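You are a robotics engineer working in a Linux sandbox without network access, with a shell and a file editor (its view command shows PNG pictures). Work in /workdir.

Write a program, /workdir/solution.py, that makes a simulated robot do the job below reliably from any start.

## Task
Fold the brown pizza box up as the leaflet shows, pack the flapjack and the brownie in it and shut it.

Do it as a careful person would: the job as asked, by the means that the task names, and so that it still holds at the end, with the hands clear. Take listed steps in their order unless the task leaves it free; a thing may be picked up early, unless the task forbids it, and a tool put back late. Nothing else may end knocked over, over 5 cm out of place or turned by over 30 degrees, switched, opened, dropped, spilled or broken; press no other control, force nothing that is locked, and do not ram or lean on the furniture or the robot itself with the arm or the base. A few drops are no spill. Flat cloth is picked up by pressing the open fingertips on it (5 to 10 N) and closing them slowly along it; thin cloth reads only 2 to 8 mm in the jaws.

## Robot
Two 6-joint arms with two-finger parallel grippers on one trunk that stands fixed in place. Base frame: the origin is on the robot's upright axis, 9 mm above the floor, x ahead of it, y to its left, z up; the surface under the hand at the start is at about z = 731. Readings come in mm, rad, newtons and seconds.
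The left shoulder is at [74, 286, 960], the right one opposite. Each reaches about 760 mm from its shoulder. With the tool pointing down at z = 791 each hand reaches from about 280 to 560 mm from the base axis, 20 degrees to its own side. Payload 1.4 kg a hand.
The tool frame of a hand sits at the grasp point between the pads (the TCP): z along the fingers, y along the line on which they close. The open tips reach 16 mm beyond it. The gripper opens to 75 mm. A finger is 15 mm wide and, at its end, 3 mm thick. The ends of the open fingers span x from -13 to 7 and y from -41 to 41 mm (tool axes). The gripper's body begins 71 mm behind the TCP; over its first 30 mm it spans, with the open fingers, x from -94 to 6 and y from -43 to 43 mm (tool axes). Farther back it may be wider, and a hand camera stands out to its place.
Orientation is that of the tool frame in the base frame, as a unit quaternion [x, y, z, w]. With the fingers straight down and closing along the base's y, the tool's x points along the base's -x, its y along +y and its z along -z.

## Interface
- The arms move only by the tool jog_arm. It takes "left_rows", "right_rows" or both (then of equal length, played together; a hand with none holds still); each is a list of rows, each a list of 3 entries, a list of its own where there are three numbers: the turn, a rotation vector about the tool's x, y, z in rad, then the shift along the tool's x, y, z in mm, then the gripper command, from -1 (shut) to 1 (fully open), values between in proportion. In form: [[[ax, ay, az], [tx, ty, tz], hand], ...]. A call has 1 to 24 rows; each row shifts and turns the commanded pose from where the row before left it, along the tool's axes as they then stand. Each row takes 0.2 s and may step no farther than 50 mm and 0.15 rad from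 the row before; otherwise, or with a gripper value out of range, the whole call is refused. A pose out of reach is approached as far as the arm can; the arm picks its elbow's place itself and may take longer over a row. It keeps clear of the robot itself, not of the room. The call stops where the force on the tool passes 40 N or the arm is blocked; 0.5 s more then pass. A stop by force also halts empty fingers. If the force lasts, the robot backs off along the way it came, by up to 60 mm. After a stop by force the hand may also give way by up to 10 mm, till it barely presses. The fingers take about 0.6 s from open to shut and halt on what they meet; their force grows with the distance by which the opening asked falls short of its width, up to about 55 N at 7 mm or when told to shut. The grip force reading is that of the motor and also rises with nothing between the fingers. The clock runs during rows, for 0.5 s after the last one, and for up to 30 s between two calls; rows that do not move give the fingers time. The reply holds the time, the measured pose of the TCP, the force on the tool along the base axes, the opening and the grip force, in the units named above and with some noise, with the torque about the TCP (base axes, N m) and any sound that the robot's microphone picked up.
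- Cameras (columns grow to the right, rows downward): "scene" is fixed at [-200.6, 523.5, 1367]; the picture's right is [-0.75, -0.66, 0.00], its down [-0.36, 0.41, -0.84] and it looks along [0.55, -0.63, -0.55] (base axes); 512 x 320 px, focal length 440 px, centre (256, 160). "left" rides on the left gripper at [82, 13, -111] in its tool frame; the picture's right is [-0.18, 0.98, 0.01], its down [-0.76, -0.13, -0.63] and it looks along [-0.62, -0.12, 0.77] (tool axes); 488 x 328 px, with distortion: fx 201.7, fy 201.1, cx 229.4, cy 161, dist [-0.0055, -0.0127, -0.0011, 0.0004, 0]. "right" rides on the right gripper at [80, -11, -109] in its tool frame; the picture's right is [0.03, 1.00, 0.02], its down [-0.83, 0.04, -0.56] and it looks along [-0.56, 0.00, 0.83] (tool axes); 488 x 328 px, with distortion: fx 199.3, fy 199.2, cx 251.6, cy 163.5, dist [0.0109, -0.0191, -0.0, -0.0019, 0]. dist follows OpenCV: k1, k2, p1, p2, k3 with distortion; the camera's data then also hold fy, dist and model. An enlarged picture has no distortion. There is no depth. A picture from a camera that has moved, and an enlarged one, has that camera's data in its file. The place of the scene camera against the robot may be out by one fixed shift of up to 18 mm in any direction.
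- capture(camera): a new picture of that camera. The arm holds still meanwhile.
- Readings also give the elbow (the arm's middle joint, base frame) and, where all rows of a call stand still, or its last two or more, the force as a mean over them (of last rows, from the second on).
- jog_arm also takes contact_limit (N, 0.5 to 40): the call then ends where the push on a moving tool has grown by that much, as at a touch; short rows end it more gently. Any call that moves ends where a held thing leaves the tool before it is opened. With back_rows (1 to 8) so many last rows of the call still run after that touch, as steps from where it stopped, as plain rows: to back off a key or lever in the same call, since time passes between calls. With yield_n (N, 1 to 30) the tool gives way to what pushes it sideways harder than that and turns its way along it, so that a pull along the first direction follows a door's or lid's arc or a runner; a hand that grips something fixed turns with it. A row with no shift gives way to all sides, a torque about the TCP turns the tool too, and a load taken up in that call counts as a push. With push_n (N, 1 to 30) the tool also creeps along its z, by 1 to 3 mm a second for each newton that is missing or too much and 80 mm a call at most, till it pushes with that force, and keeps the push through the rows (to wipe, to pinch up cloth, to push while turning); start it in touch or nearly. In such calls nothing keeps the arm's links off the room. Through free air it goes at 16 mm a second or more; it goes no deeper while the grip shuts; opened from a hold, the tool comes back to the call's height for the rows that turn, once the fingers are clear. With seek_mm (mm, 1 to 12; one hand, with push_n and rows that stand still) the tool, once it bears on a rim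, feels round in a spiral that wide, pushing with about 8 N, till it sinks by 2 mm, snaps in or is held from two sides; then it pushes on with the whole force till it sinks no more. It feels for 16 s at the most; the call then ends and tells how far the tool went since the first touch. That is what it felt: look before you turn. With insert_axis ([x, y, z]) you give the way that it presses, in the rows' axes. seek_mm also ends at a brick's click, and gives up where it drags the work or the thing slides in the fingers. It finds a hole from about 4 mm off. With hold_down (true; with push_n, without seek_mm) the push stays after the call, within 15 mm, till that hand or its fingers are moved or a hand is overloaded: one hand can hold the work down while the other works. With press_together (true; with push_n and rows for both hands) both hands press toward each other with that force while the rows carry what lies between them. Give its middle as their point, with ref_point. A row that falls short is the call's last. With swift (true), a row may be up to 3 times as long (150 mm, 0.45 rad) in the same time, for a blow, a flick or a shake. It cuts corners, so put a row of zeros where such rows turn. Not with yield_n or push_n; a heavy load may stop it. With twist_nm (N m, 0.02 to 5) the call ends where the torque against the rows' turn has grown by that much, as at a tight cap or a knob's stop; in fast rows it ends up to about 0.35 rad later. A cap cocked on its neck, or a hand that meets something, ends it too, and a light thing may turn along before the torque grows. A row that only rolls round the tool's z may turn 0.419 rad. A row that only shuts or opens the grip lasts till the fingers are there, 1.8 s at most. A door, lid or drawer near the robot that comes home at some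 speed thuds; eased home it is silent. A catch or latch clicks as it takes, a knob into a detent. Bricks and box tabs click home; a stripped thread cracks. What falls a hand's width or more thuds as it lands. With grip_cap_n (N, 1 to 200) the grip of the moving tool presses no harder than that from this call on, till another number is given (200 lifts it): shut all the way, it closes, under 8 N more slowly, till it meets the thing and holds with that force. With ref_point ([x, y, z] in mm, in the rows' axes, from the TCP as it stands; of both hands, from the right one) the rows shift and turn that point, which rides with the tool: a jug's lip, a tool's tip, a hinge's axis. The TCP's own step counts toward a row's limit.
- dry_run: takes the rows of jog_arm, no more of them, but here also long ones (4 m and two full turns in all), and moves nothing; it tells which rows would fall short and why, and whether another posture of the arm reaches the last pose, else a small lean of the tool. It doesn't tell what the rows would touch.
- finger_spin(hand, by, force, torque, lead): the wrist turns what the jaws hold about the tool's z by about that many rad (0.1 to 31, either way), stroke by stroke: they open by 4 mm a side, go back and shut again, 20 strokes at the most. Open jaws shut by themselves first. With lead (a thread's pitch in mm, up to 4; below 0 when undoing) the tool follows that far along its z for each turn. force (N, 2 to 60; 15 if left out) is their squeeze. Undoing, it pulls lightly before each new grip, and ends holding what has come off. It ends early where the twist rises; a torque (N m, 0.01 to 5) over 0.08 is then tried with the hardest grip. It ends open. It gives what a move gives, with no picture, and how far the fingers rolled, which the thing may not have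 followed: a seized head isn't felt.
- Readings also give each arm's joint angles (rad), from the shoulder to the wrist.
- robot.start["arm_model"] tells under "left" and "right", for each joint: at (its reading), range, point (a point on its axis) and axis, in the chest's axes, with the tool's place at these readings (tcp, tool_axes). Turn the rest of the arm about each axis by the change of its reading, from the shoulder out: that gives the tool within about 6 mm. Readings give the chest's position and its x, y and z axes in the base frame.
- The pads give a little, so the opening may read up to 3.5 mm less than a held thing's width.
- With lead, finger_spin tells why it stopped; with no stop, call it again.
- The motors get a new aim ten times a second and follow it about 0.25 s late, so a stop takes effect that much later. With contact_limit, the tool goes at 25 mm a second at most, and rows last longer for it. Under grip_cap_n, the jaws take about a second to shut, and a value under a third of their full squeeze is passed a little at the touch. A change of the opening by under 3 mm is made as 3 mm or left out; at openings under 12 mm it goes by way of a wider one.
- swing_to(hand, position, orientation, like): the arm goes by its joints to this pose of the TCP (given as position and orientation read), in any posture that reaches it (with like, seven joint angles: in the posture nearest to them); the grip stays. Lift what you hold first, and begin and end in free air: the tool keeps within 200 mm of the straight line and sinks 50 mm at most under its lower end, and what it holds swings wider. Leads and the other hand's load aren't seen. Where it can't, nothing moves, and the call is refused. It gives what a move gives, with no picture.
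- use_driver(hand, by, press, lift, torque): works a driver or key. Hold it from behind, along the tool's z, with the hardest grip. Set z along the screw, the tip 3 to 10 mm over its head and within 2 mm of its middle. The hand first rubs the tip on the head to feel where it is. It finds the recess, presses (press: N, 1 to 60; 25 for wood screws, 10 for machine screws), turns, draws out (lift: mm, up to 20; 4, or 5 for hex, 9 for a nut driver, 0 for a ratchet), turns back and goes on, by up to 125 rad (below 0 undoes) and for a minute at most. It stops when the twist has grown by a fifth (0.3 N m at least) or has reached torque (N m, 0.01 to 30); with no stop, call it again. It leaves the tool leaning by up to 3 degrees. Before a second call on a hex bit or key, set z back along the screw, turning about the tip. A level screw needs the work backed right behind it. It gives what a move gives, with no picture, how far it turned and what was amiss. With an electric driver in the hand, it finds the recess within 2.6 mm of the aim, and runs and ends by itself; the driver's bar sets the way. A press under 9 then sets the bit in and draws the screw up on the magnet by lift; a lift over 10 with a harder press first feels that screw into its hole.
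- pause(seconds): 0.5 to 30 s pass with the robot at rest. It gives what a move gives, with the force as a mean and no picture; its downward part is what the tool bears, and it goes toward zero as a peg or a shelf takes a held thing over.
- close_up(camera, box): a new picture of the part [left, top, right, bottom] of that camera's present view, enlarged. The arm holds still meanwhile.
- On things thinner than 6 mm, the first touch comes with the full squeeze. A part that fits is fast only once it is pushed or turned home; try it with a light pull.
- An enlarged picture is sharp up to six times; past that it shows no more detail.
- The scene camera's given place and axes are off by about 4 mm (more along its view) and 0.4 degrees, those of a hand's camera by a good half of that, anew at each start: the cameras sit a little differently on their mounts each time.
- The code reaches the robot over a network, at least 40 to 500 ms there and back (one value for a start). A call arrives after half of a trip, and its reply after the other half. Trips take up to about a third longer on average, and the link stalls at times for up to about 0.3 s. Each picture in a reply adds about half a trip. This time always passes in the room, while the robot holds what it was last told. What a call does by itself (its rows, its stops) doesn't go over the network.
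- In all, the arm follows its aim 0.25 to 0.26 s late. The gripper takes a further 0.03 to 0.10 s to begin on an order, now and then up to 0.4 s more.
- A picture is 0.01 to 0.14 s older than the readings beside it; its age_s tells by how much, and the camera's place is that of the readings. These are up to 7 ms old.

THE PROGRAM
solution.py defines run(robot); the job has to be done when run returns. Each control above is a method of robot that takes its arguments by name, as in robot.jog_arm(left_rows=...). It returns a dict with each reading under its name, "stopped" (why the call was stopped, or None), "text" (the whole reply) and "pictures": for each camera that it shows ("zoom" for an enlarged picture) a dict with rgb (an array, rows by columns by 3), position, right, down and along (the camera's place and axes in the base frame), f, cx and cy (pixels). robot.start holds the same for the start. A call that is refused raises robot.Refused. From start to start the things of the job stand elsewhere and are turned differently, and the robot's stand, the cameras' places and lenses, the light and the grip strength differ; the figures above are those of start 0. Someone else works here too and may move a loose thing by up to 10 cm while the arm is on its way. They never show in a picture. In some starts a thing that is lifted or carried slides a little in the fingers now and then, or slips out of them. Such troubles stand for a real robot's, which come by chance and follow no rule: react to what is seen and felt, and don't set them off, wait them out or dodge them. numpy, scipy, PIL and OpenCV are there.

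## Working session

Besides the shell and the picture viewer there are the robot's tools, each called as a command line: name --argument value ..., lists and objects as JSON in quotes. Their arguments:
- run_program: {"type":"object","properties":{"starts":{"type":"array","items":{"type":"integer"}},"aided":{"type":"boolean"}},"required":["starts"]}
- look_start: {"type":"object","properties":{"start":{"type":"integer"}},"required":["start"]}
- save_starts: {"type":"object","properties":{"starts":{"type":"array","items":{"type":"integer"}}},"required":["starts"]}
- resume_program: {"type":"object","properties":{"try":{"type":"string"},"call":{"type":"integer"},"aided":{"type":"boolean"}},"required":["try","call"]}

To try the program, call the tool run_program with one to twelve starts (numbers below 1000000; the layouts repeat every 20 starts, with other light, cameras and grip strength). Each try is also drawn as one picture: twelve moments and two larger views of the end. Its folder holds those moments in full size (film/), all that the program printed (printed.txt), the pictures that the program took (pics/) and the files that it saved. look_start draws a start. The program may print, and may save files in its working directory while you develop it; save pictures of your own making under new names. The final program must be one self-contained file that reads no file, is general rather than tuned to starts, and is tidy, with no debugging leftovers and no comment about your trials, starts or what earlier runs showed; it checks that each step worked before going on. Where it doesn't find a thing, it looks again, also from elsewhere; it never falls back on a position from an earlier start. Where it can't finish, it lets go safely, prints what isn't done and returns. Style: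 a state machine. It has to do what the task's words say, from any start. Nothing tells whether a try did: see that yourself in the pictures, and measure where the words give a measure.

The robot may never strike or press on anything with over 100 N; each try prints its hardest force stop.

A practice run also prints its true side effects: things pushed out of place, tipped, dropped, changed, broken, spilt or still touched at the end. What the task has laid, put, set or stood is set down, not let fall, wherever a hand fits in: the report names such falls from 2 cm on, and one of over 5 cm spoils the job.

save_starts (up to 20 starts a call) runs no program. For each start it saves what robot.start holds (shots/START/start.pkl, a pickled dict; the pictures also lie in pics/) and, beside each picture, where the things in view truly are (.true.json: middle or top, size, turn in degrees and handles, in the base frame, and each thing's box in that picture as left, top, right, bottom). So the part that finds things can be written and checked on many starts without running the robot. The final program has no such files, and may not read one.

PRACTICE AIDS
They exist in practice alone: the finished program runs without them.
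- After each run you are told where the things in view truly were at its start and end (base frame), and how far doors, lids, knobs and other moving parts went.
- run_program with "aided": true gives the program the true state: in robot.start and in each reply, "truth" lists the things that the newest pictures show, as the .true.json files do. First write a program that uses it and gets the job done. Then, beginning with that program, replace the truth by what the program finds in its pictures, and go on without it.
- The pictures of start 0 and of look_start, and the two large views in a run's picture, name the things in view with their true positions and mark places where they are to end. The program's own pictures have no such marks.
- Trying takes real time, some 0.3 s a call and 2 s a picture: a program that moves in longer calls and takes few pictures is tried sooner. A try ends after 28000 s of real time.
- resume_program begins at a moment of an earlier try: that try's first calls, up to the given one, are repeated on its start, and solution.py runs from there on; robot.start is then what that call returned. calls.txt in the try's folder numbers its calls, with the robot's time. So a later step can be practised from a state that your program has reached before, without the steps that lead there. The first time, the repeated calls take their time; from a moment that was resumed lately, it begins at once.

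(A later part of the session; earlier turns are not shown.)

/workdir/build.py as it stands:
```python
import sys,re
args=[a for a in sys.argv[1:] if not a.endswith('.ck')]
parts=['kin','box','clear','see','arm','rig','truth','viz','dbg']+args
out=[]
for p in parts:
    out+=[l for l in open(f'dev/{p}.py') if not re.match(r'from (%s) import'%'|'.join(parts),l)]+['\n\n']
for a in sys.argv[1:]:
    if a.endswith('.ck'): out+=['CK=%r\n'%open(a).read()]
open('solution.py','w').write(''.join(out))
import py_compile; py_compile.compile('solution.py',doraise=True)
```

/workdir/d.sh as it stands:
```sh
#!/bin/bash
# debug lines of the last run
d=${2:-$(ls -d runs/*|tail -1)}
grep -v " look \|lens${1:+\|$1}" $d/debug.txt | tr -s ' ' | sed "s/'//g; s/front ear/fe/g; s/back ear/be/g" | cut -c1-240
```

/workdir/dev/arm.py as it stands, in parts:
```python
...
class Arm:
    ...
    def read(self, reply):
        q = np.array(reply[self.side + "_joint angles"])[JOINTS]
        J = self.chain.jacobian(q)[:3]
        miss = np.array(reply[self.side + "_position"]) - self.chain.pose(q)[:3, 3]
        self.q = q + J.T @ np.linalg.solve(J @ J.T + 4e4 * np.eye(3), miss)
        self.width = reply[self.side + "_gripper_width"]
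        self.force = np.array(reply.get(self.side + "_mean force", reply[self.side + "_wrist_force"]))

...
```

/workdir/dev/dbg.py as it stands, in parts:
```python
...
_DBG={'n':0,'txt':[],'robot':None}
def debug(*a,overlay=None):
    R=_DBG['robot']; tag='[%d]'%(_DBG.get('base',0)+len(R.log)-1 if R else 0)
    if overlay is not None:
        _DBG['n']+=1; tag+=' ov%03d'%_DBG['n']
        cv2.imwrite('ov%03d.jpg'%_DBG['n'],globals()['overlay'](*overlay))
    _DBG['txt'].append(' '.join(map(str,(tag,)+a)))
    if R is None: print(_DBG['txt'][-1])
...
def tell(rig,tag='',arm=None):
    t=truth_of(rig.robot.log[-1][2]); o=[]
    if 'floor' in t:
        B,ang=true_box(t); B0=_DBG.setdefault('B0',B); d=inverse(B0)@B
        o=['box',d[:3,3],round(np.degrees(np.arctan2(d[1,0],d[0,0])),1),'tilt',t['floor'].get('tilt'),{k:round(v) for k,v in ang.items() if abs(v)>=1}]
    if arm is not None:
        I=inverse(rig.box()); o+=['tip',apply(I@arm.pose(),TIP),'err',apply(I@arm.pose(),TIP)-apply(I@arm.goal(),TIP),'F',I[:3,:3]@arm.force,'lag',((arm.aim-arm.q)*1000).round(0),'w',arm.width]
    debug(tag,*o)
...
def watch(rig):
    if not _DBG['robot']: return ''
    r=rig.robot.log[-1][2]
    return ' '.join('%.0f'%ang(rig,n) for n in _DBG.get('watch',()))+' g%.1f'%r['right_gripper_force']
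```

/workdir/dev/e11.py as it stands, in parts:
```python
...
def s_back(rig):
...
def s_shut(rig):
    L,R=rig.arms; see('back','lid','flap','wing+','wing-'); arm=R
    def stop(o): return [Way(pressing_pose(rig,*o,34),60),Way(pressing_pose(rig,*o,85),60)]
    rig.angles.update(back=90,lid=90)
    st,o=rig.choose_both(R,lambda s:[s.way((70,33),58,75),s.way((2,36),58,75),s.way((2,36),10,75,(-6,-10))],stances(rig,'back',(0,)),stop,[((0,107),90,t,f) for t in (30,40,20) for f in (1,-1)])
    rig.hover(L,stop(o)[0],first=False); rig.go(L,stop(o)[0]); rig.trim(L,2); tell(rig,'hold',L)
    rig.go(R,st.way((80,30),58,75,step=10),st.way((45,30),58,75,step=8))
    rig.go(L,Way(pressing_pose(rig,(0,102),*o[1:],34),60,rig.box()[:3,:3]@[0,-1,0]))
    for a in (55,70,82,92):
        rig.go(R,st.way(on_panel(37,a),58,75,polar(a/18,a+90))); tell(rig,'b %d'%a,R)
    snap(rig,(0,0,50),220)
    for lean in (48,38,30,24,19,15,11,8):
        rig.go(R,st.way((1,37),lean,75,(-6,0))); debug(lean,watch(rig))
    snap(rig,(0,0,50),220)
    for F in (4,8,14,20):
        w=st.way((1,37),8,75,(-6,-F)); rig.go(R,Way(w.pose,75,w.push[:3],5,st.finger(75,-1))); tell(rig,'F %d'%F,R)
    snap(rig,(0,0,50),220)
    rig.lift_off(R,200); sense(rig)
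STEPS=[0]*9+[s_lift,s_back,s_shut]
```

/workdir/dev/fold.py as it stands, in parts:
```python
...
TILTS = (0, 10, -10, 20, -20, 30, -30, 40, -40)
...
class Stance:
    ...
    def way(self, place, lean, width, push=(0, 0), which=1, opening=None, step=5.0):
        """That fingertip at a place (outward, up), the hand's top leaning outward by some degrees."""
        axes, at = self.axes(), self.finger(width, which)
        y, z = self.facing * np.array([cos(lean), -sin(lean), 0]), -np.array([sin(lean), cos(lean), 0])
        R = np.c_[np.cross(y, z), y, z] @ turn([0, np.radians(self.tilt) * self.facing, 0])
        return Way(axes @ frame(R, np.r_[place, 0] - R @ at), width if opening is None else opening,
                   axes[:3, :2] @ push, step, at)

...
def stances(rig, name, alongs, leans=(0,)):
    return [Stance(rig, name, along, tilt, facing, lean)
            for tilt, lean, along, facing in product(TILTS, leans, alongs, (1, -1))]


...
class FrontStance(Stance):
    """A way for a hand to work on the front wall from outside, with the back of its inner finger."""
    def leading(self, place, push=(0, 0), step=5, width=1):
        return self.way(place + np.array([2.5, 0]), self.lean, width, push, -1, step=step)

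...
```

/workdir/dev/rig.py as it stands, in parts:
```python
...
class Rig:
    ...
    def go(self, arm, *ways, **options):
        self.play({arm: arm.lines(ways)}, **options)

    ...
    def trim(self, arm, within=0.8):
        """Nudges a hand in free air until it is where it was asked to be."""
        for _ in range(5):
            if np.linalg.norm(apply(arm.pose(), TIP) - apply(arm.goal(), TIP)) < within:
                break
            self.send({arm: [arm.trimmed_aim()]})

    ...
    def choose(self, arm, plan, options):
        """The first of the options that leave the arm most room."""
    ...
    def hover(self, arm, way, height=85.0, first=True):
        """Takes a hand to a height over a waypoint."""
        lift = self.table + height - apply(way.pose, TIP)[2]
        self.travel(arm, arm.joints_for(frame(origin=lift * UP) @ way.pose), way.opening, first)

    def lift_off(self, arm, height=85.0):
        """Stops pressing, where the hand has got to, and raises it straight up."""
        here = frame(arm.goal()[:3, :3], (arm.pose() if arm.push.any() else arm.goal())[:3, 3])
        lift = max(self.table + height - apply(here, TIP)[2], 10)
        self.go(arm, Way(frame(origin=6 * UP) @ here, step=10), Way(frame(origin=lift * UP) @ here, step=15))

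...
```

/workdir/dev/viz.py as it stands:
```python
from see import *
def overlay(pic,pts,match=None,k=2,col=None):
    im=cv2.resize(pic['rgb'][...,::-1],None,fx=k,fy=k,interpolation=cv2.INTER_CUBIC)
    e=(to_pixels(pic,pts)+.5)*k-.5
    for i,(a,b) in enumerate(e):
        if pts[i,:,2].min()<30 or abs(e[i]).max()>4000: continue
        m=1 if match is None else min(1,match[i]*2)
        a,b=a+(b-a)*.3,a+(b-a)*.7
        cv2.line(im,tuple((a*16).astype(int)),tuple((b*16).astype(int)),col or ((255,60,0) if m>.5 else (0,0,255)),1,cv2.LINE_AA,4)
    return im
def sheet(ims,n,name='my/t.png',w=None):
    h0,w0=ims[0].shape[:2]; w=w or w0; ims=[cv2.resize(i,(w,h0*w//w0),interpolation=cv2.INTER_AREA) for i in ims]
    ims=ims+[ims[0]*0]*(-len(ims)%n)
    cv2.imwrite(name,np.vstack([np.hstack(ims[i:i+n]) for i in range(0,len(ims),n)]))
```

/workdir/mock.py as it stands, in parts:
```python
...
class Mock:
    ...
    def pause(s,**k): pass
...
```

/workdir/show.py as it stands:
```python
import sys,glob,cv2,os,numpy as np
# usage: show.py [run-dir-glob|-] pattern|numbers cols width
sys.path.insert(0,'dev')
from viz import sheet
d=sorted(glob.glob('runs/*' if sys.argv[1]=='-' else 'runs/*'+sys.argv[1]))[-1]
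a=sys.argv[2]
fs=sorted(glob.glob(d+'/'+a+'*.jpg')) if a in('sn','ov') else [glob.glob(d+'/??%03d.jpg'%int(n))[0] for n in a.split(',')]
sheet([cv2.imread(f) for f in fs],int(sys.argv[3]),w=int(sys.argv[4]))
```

```bash
cd /workdir; ./d.sh 'choose' | sed 's/fe.: [0-9]*,* *//g;s/\(top\|inner\|front\|side.\): [0-9]*,* *//g;s/ lag.*//' | head -70; python3 show.py - sn 3 480
```

```text
[437] sn001 
[437] box [-18.9 67.5 0.5] 4.6 tilt 0 {flap: 104, wing-: 91, be-: 75, wing+: 91, be+: 81, }
[447] grip box [-18.6 67.4 0.1] 4.5 tilt 0 {wing+: 91, flap: 104, be+: 81, be-: 75, wing-: 91} tip [ 82. -257.5 23.2] err [ 0.1 -2.6 3.3] F [-2. 0.1 4.8]
[448] up box [-18.6 67.4 0.3] 4.5 tilt 0 {wing+: 90, lid: 30, flap: 104, be+: 81, be-: 75, back: 9, wing-: 91} tip [ 82. -216.9 102.4] err [ 0.1 -10.4 5.2] F [-5.3 -7.6 2.2]
[449] box [-18.6 67.3 0.3] 4.5 tilt 0 {wing+: 91, lid: 7, flap: 104, be+: 81, be-: 75, wing-: 91}
[450] sn002 
[450] checkpoint s_lift call 450
[459] under box [-18.4 67.3 0.2] 4.5 tilt 0 {lid: 48, back: 9, be-: 75, be+: 81, wing+: 91, wing-: 91, flap: 104} tip [ 5.9 -158.1 22.2] err [ 1.1 -2.7 -0.4] F [ 2.1 -3.6 -5.5]
[460] wedge box [-18.4 67.3 0.4] 4.5 tilt 0 {back: 8, lid: 48, be-: 75, be+: 81, wing-: 91, wing+: 91, flap: 104} tip [ 0.6 -146. 3. ] err [-4.2 -2.5 1.7] F [-0.2 -6.9 5.1]
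[461] sn003 
[462] follow 0 [4. 6. 0.] [ -1. -5.3 -10. ] 14 44 104 81 75 g39.8
[463] follow 1 [ 3.8 4.1 -1.3] [ 5.9 -5.6 -9.5] 16 45 104 81 76 g39.7
[464] follow 1 [ 4.8 1.6 -2. ] [ 5.1 -5.4 -9.4] 17 44 104 81 77 g40.4
[465] follow 1 [ 5.7 1. -2. ] [ 3.8 -5.1 -9.1] 18 43 104 81 77 g40.0
[466] follow 2 [ 6.3 1. -2. ] [ 8.4 0.2 -6.7] 22 41 104 81 79 g39.4
[467] follow 2 [ 7.7 1.1 -2. ] [ 6.1 0.5 -6.4] 24 38 104 81 80 g39.9
[468] follow 2 [ 8.6 1.4 -2. ] [ 4.2 0.7 -6.7] 27 35 104 82 81 g40.2
[469] follow 3 [ 9.3 1.7 -2. ] [-12.3 1.1 -4.4] 60 24 104 87 87 g40.2
[470] follow 4 [ 7.2 2.2 -2. ] [-8.5 2.7 -3.8] 70 24 104 88 88 g40.1
[471] follow 5 [ 5.5 3.1 -2. ] [-3.4 3.3 -3.6] 78 24 104 89 88 g40.1
[472] follow 6 [ 4.6 3.9 -2. ] [-0.6 3. -3.3] 89 24 104 90 90 g40.1
[472] top box [-17.3 67.6 0.2] 4.9 tilt 0 {back: 89, be-: 90, be+: 90, lid: 24, wing-: 91, wing+: 91, flap: 104} tip [ 1.4 -94.9 48.9] err [-3.4 0.7 2.9] F [ 1.8 -6.1 0.5]
[473] sn004 
[475] box [-18.7 69. 0.1] 5.1 tilt 0 {lid: 23, back: 36, wing+: 91, wing-: 91, be-: 84, be+: 90, flap: 104}
[476] sn005 
[476] checkpoint s_back call 476
[483] hold box [-18.7 69. 0.1] 5.1 tilt 0 {lid: 23, back: 36, wing+: 91, wing-: 91, be-: 84, be+: 90, flap: 104, } tip [ -1.5 105.5 34.6] err [-1.4 2. -1.4] F [-1.4 0.1 -3.9]
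[486] b 55 box [-21.3 73.6 0.5] 4.5 tilt 0 {back: 79, lid: 36, be+: 90, be-: 89, wing+: 91, wing-: 91, flap: 104} tip [ -3.8 -92.1 68. ] err [-3.9 2. 5.3] F [ 4.8 -5.7 -3.4]
[487] b 70 box [-20.2 73.9 1.2] 4.8 tilt 0 {back: 82, lid: 36, be-: 89, be+: 90, wing-: 91, wing+: 91, flap: 104} tip [ -3.6 -82. 73.5] err [-3.7 3.7 6. ] F [ 5. -6.1 -4. ]
[488] b 82 box [-20.3 74. 0.9] 5.1 tilt 0 {back: 85, lid: 37, be-: 89, be+: 90, wing-: 91, wing+: 91, flap: 104} tip [ -4.1 -73.7 75.1] err [-4.2 4.6 5.4] F [ 5.7 -4.8 -2.6]
[489] b 92 box [-20.2 74. 0.1] 5.0 tilt 0 {back: 90, lid: 32, be-: 90, be+: 90, wing-: 91, wing+: 91, flap: 104} tip [ -3.7 -68.2 74.4] err [-3.8 3.6 4.1] F [ 5.4 -6.4 -3.5]
[490] sn006 
[491] 48 90 43 104 91 91 g0.1
[492] 38 90 52 111 91 91 g0.1
[493] 30 91 53 129 91 91 g0.0
[494] 24 91 54 142 91 91 g0.1
[495] 19 90 56 145 91 91 g0.1
[496] 15 91 58 143 91 91 g0.1
[497] 11 90 59 141 91 91 g0.1
[498] 8 90 60 140 91 91 g0.1
[499] sn007 
[500] F 4 box [-16.9 87.4 0.2] 7.3 tilt 0 {lid: 61, back: 90, be-: 90, be+: 90, flap: 138, wing-: 91, wing+: 91, } tip [ 2. -48.3 74. ] err [ 1.9 7. 31.9] F [ -4.9 -13.3 22.1]
[501] F 8 box [-16.9 87.4 0.2] 7.4 tilt 0 {lid: 62, back: 90, be-: 90, be+: 90, flap: 137, wing-: 91, wing+: 91, } tip [ 2. -48.4 73.1] err [ 1.9 7. 31. ] F [ -0.8 -12.5 24.2]
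[502] F 14 box [-17. 87.3 0.2] 7.5 tilt 0 {lid: 63, back: 90, be-: 90, be+: 90, flap: 134, wing-: 91, wing+: 91, } tip [ 1.3 -48.5 68.7] err [ 1.2 6.9 26.5] F [ -2.4 -11. 28.3]
[503] F 20 box [-17.4 87.3 0.1] 7.6 tilt 0 {lid: 65, back: 90, be-: 90, be+: 90, flap: 133, wing-: 91, wing+: 91, } tip [ -0.2 -48.9 64.3] err [-0.3 6.5 22.1] F [ -0.5 -10.7 32.1]
[504] sn008 
[505] box [-18.6 76.9 0.3] 5.4 tilt 0 {flap: 104, lid: 40, wing+: 91, wing-: 91, back: 57, be+: 89, be-: 87}
[506] sn009 
[506] checkpoint s_shut call 506
```

View /workdir/my/t.png

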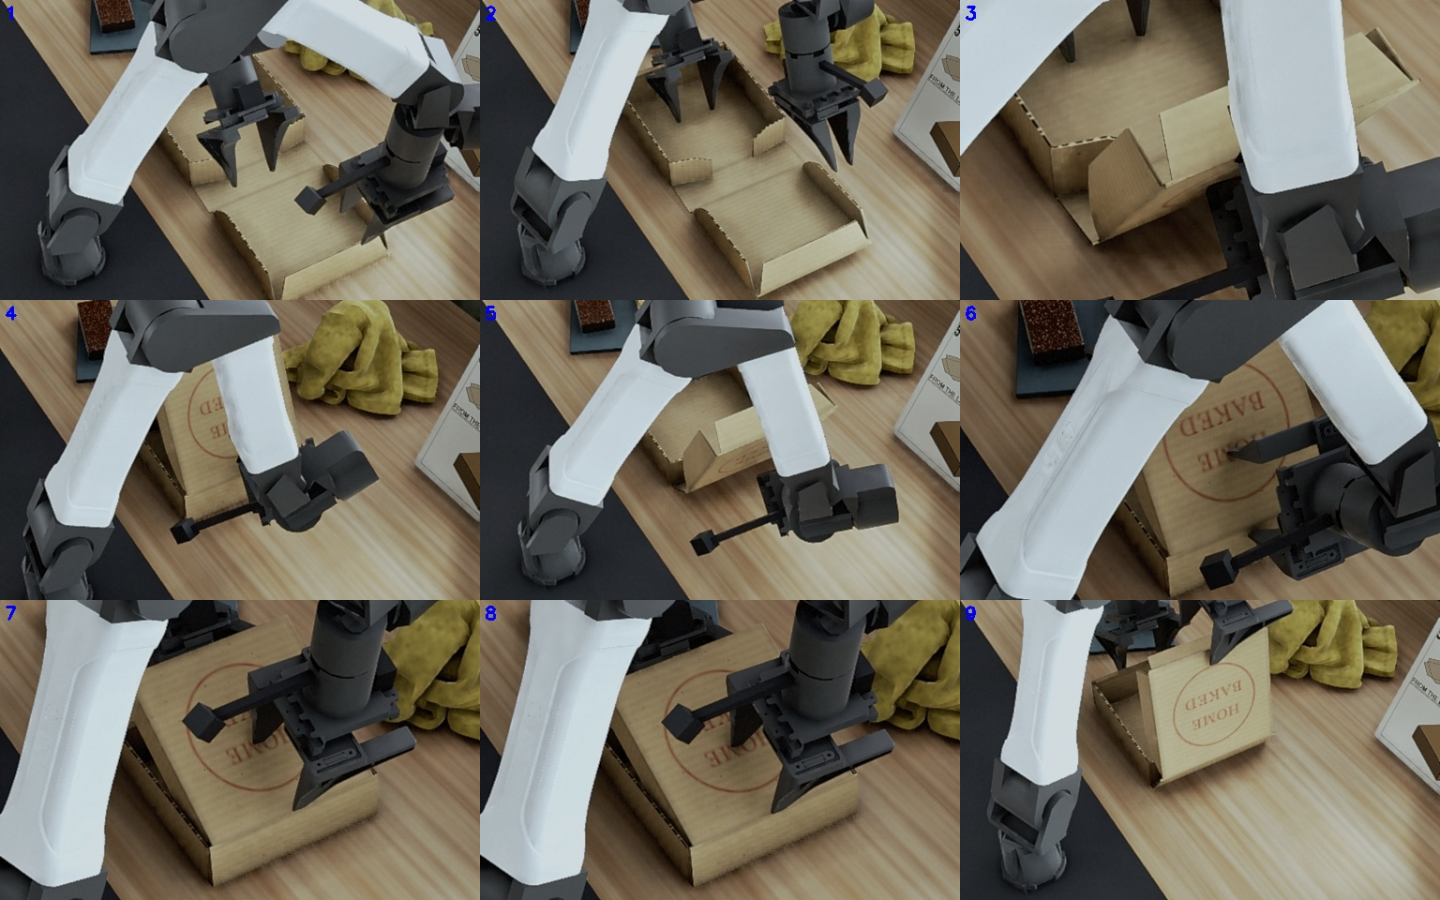

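```bash
cd /workdir
python3 - <<'E'
p='dev/e11.py'; s=open(p).read()
a=s.index("    def stop(o)"); b=s.index("    for a in (55,70")
s=s[:a]+'''    def stop(o): return [o.leading((14,32)),o.leading((14,85))]
    rig.angles.update(back=90,lid=60)
    o=rig.choose(L,stop,[FrontStance(rig,'front',0,t,f,38) for t in TILTS for f in (1,-1)])
    rig.angles.update(back=36,lid=23)
    rig.hover(L,stop(o)[0],first=False); rig.go(L,stop(o)[0]); rig.trim(L,2); tell(rig,'hold',L)
    rig.angles.update(back=90,lid=90)
    st=rig.choose(R,lambda s:[s.way((70,33),58,75),s.way((2,36),58,75),s.way((2,36),10,75,(-6,-10))],stances(rig,'back',(0,)))
    rig.go(L,o.leading((1,32),(-1,0)))
    rig.go(R,st.way((110,30),58,30,step=10),st.way((110,30),58,75,step=10),st.way((45,30),58,75,step=8))
'''+s[b:]
s=s.replace("rig.lift_off(R,200)","rig.go(R,st.way((1,37),8,75,(-3,0)),st.way((1,37),25,75,(-3,0))); tell(rig,'lid free',R); rig.go(R,st.way((60,60),25,75,step=5)); tell(rig,'free',R); rig.lift_off(L)")
open(p,'w').write(s)
E
python3 build.py fold e9 e11 runs/046_start9/s_back.ck; python3 mock.py 9
```

```text
[0] ! choose left ('front', 0, 0, 1, 38) 0.0
[0] ! choose right ('back', 0, 0, -1, 0) 0.1
9 ok 29.0 s
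```

resume_program --try "046_start9" --call 476 --aided true

```text
start 9: the program ran to its end; ended at 1185 s after 31 calls; force stops 0; side effects: bake box lid is still touched; picture: runs/047_start9/film.png
truly, at the start (base frame, mm): brown pizza box middle [367.0, -165.0, 742.0], turned 173.0 degrees; flapjack middle [423.0, 169.0, 761.0], turned 75.0 degrees; brown pizza box inside top [367.0, -167.0, 744.0], turned 173.0 degrees; brownie middle [338.0, 215.0, 761.0], turned -106.0 degrees; brown pizza box right side middle [257.0, -151.0, 742.0], turned to 0.0 degrees (shut 90.0, open 0.0); brown pizza box right front ear middle [272.0, -35.0, 742.0], turned to -0.0 degrees (shut 90.0, open 0.0); brown pizza box front wall middle [382.0, -50.0, 742.0], turned to -0.0 degrees (shut 90.0, open 0.0); brown pizza box right back ear middle [243.0, -265.0, 742.0], turned to 0.0 degrees (shut 90.0, open 0.0); brown pizza box back wall middle [353.0, -280.0, 742.0], turned to -0.0 degrees (shut 90.0, open 0.0); brown pizza box wall top middle [385.0, -23.0, 742.0], turned to -0.0 degrees (shut 90.0, open 0.0); brown pizza box inner wall middle [388.0, 4.0, 742.0], turned to 0.0 degrees (shut 90.0, open 0.0); brown pizza box left side middle [477.0, -179.0, 742.0], turned to 0.0 degrees (shut 90.0, open 0.0); brown pizza box left front ear middle [492.0, -62.0, 742.0], turned to -0.0 degrees (shut 90.0, open 0.0); brown pizza box left back ear middle [462.0, -293.0, 742.0], turned to 0.0 degrees (shut 90.0, open 0.0); brown pizza box right lid wing middle [239.0, -380.0, 742.0], turned to 0.0 degrees (shut 90.0, open 0.0); brown pizza box lid middle [339.0, -389.0, 742.0], turned to 0.0 degrees (shut 90.0, open 0.0)
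truly, at the end (base frame, mm): brown pizza box middle [359.0, -89.0, 742.0], turned 178.0 degrees; flapjack middle [423.0, 169.0, 761.0], turned 75.0 degrees; brownie middle [338.0, 215.0, 761.0], turned -106.0 degrees; brown pizza box wall top middle [362.0, 0.0, 791.0], turned to 84.7 degrees (shut 90.0, open 0.0); brown pizza box lid middle [357.0, -156.0, 859.0], turned to 58.0 degrees (shut 90.0, open 0.0); brown pizza box back wall middle [356.0, -191.0, 764.0], turned to 63.6 degrees (shut 90.0, open 0.0); brown pizza box inner wall middle [362.0, -4.0, 767.0], turned to 94.4 degrees (shut 90.0, open 0.0); brown pizza box right front ear middle [305.0, 1.0, 767.0], turned to 89.6 degrees (shut 90.0, open 0.0); brown pizza box right back ear middle [296.0, -176.0, 767.0], turned to 87.7 degrees (shut 90.0, open 0.0); brown pizza box left back ear middle [416.0, -180.0, 767.0], turned to 88.5 degrees (shut 90.0, open 0.0); brown pizza box right lid wing middle [276.0, -136.0, 852.0], turned to 91.0 degrees (shut 90.0, open 0.0); brown pizza box left lid wing middle [439.0, -141.0, 852.0], turned to 90.9 degrees (shut 90.0, open 0.0); brown pizza box lid flap middle [359.0, -97.0, 919.0], turned to 103.3 degrees (shut 90.0, open 0.0); brown pizza box left side middle [446.0, -92.0, 767.0], turned to 89.4 degrees (shut 90.0, open 0.0); brown pizza box right side middle [272.0, -86.0, 767.0], turned to 89.4 degrees (shut 90.0, open 0.0); tray bake board middle [384.0, 174.0, 746.0], turned -115.0 degrees
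truly, parts that move: brown pizza box right side turns from 90 (shut) to 0 (open) degrees: 0 at the start, 0 to 89.4 on the way, 89.4 at the end; brown pizza box right front ear turns from 90 (shut) to 0 (open) degrees: -0 at the start, -0 to 89.6 on the way, 89.6 at the end; brown pizza box front wall turns from 90 (shut) to 0 (open) degrees: -0 at the start, -0 to 90 on the way, 89.4 at the end; brown pizza box right back ear turns from 90 (shut) to 0 (open) degrees: 0 at the start, 0 to 90 on the way, 87.7 at the end; brown pizza box back wall turns from 90 (shut) to 0 (open) degrees: -0 at the start, -0 to 90.5 on the way, 63.6 at the end; brown pizza box wall top turns from 90 (shut) to 0 (open) degrees: -0 at the start, -0 to 86.9 on the way, 84.7 at the end; brown pizza box inner wall turns from 90 (shut) to 0 (open) degrees: 0 at the start, 0 to 94.4 on the way, 94.4 at the end; brown pizza box left side turns from 90 (shut) to 0 (open) degrees: 0 at the start, 0 to 89.4 on the way, 89.4 at the end
```

```bash
cd /workdir; ./d.sh 'choose' | sed 's/fe.: [0-9]*,* *//g;s/\(top\|inner\|front\|side.\): [0-9]*,* *//g;s/ lag.*//' | head -70; python3 show.py - sn 3 480
```

```text
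[477] sn001 
[477] box [-18.7 69. 0.1] 5.1 tilt 0 {lid: 23, back: 36, wing+: 91, wing-: 91, be-: 84, be+: 90, flap: 104}
[482] hold box [-18.7 69. 0.1] 5.1 tilt 0 {lid: 23, back: 36, wing+: 91, wing-: 91, be-: 84, be+: 90, flap: 104, } tip [ 0.2 109.6 31.2] err [ 0.2 1.2 -0.5] F [-2. 1.7 -2.2]
[485] b 55 box [-19.2 72.9 0.6] 4.6 tilt 0 {back: 79, lid: 36, be-: 89, be+: 90, wing-: 91, wing+: 91, flap: 104} tip [ -3.7 -92.7 67.9] err [-3.7 1.3 5.2] F [ 4.8 -5.4 -3.6]
[486] b 70 box [-19.4 74.1 5.9] 4.5 tilt 2 {back: 83, lid: 36, be-: 89, be+: 90, wing-: 91, wing+: 91, flap: 104} tip [ -3.5 -82.4 72.8] err [-3.5 3.3 5.3] F [ 5.7 -4.7 -3.3]
[487] b 82 box [-19.9 74.7 8.8] 4.4 tilt 4 {back: 87, lid: 36, be-: 89, be+: 90, wing-: 91, wing+: 91, flap: 104} tip [ -3.9 -73. 74.5] err [-4. 5.3 4.8] F [ 3.6 -4.2 -3.7]
[488] b 92 box [-19. 73.5 0.4] 4.8 tilt 0 {back: 90, lid: 32, be-: 90, be+: 90, wing-: 91, wing+: 91, flap: 104} tip [ -2.1 -68.9 74.2] err [-2.1 2.9 4. ] F [ 6. -6. -3.2]
[489] sn002 
[490] 48 90 43 104 91 91 g0.0
[491] 38 90 54 104 91 91 g0.1
[492] 30 90 63 104 91 91 g0.1
[493] 24 90 69 104 91 91 g0.1
[494] 19 90 75 104 91 91 g0.1
[495] 15 90 79 104 91 91 g0.2
[496] 11 90 83 103 91 91 g0.1
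[497] 8 90 86 103 91 91 g0.0
[498] sn003 
[499] F 4 box [-17.3 76.4 0.3] 5.5 tilt 0 {flap: 103, back: 90, lid: 89, be-: 90, be+: 90, wing-: 91, wing+: 91, } tip [ 0. -48.4 44.2] err [-0. 6.9 2.1] F [-4.2 -5.4 5. ]
[500] F 8 box [-17.2 76.4 0.3] 5.5 tilt 0 {flap: 103, back: 90, lid: 92, be-: 90, be+: 90, wing-: 91, wing+: 91, } tip [ 0.5 -49.1 40.8] err [ 0.4 6.3 -1.3] F [-4.7 -5.1 7.1]
[501] F 14 box [-17.2 76.4 0.3] 5.5 tilt 0 {flap: 103, back: 90, lid: 92, be-: 90, be+: 90, wing-: 91, wing+: 91, } tip [ 1. -49.1 40.2] err [ 0.9 6.3 -1.9] F [-4.8 -5. 13.5]
[502] F 20 box [-17.2 76.4 0.3] 5.5 tilt 0 {flap: 103, back: 90, lid: 92, be-: 90, be+: 90, wing-: 91, wing+: 91, } tip [ 1.4 -49.9 39.5] err [ 1.3 5.4 -2.6] F [-4.1 -5.1 19.9]
[503] sn004 
[504] lid free box [-17.3 75.7 0.3] 5.4 tilt 0 {flap: 103, back: 86, lid: 79, be-: 89, be+: 89, wing-: 91, wing+: 91, } tip [ 0.9 -57. 52.4] err [ 0.8 1.5 -0.3] F [ 7.1 0.6 -2.7]
[505] free box [-17.6 74.4 0.2] 5.1 tilt 0 {lid: 58, back: 64, be-: 88, be+: 88, wing-: 91, wing+: 91, flap: 103} tip [ -1.2 -116.7 73.8] err [-1.3 0.9 -1.9] F [ 0.3 2.5 -3.8]
[506] box [-17.6 74.5 0.3] 5.1 tilt 0 {lid: 58, back: 64, be-: 88, be+: 88, wing-: 91, wing+: 91, flap: 103, }
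[507] sn005 
[507] checkpoint s_shut call 507
```

```bash
cd /workdir
python3 - <<'E'
p='dev/e11.py'; s=open(p).read()
s=s.replace("for F in (4,8,14,20):","for F in (4,8):")
s=s.replace("    rig.go(R,st.way((1,37),8,75,(-3,0)),st.way((1,37),25","    for _ in range(20*bool(_DBG['robot'])): r=rig.robot.pause(seconds=30); debug(r['left_wrist_force'],r['right_wrist_force'],watch(rig))\n    rig.go(R,st.way((1,37),8,75,(-3,0)),st.way((1,37),25")
s=s.replace("rig.go(R,st.way((60,60),25,75,step=5));","rig.go(R,st.way((60,60),25,75,step=5),st.way((120,60),25,75,step=10));")
open(p,'w').write(s)
E
python3 build.py fold e9 e11 runs/046_start9/s_back.ck; python3 mock.py 9
```

```text
[0] ! choose left ('front', 0, 0, 1, 38) 0.0
[0] ! choose right ('back', 0, 0, -1, 0) 0.1
9 ok 27.6 s
```

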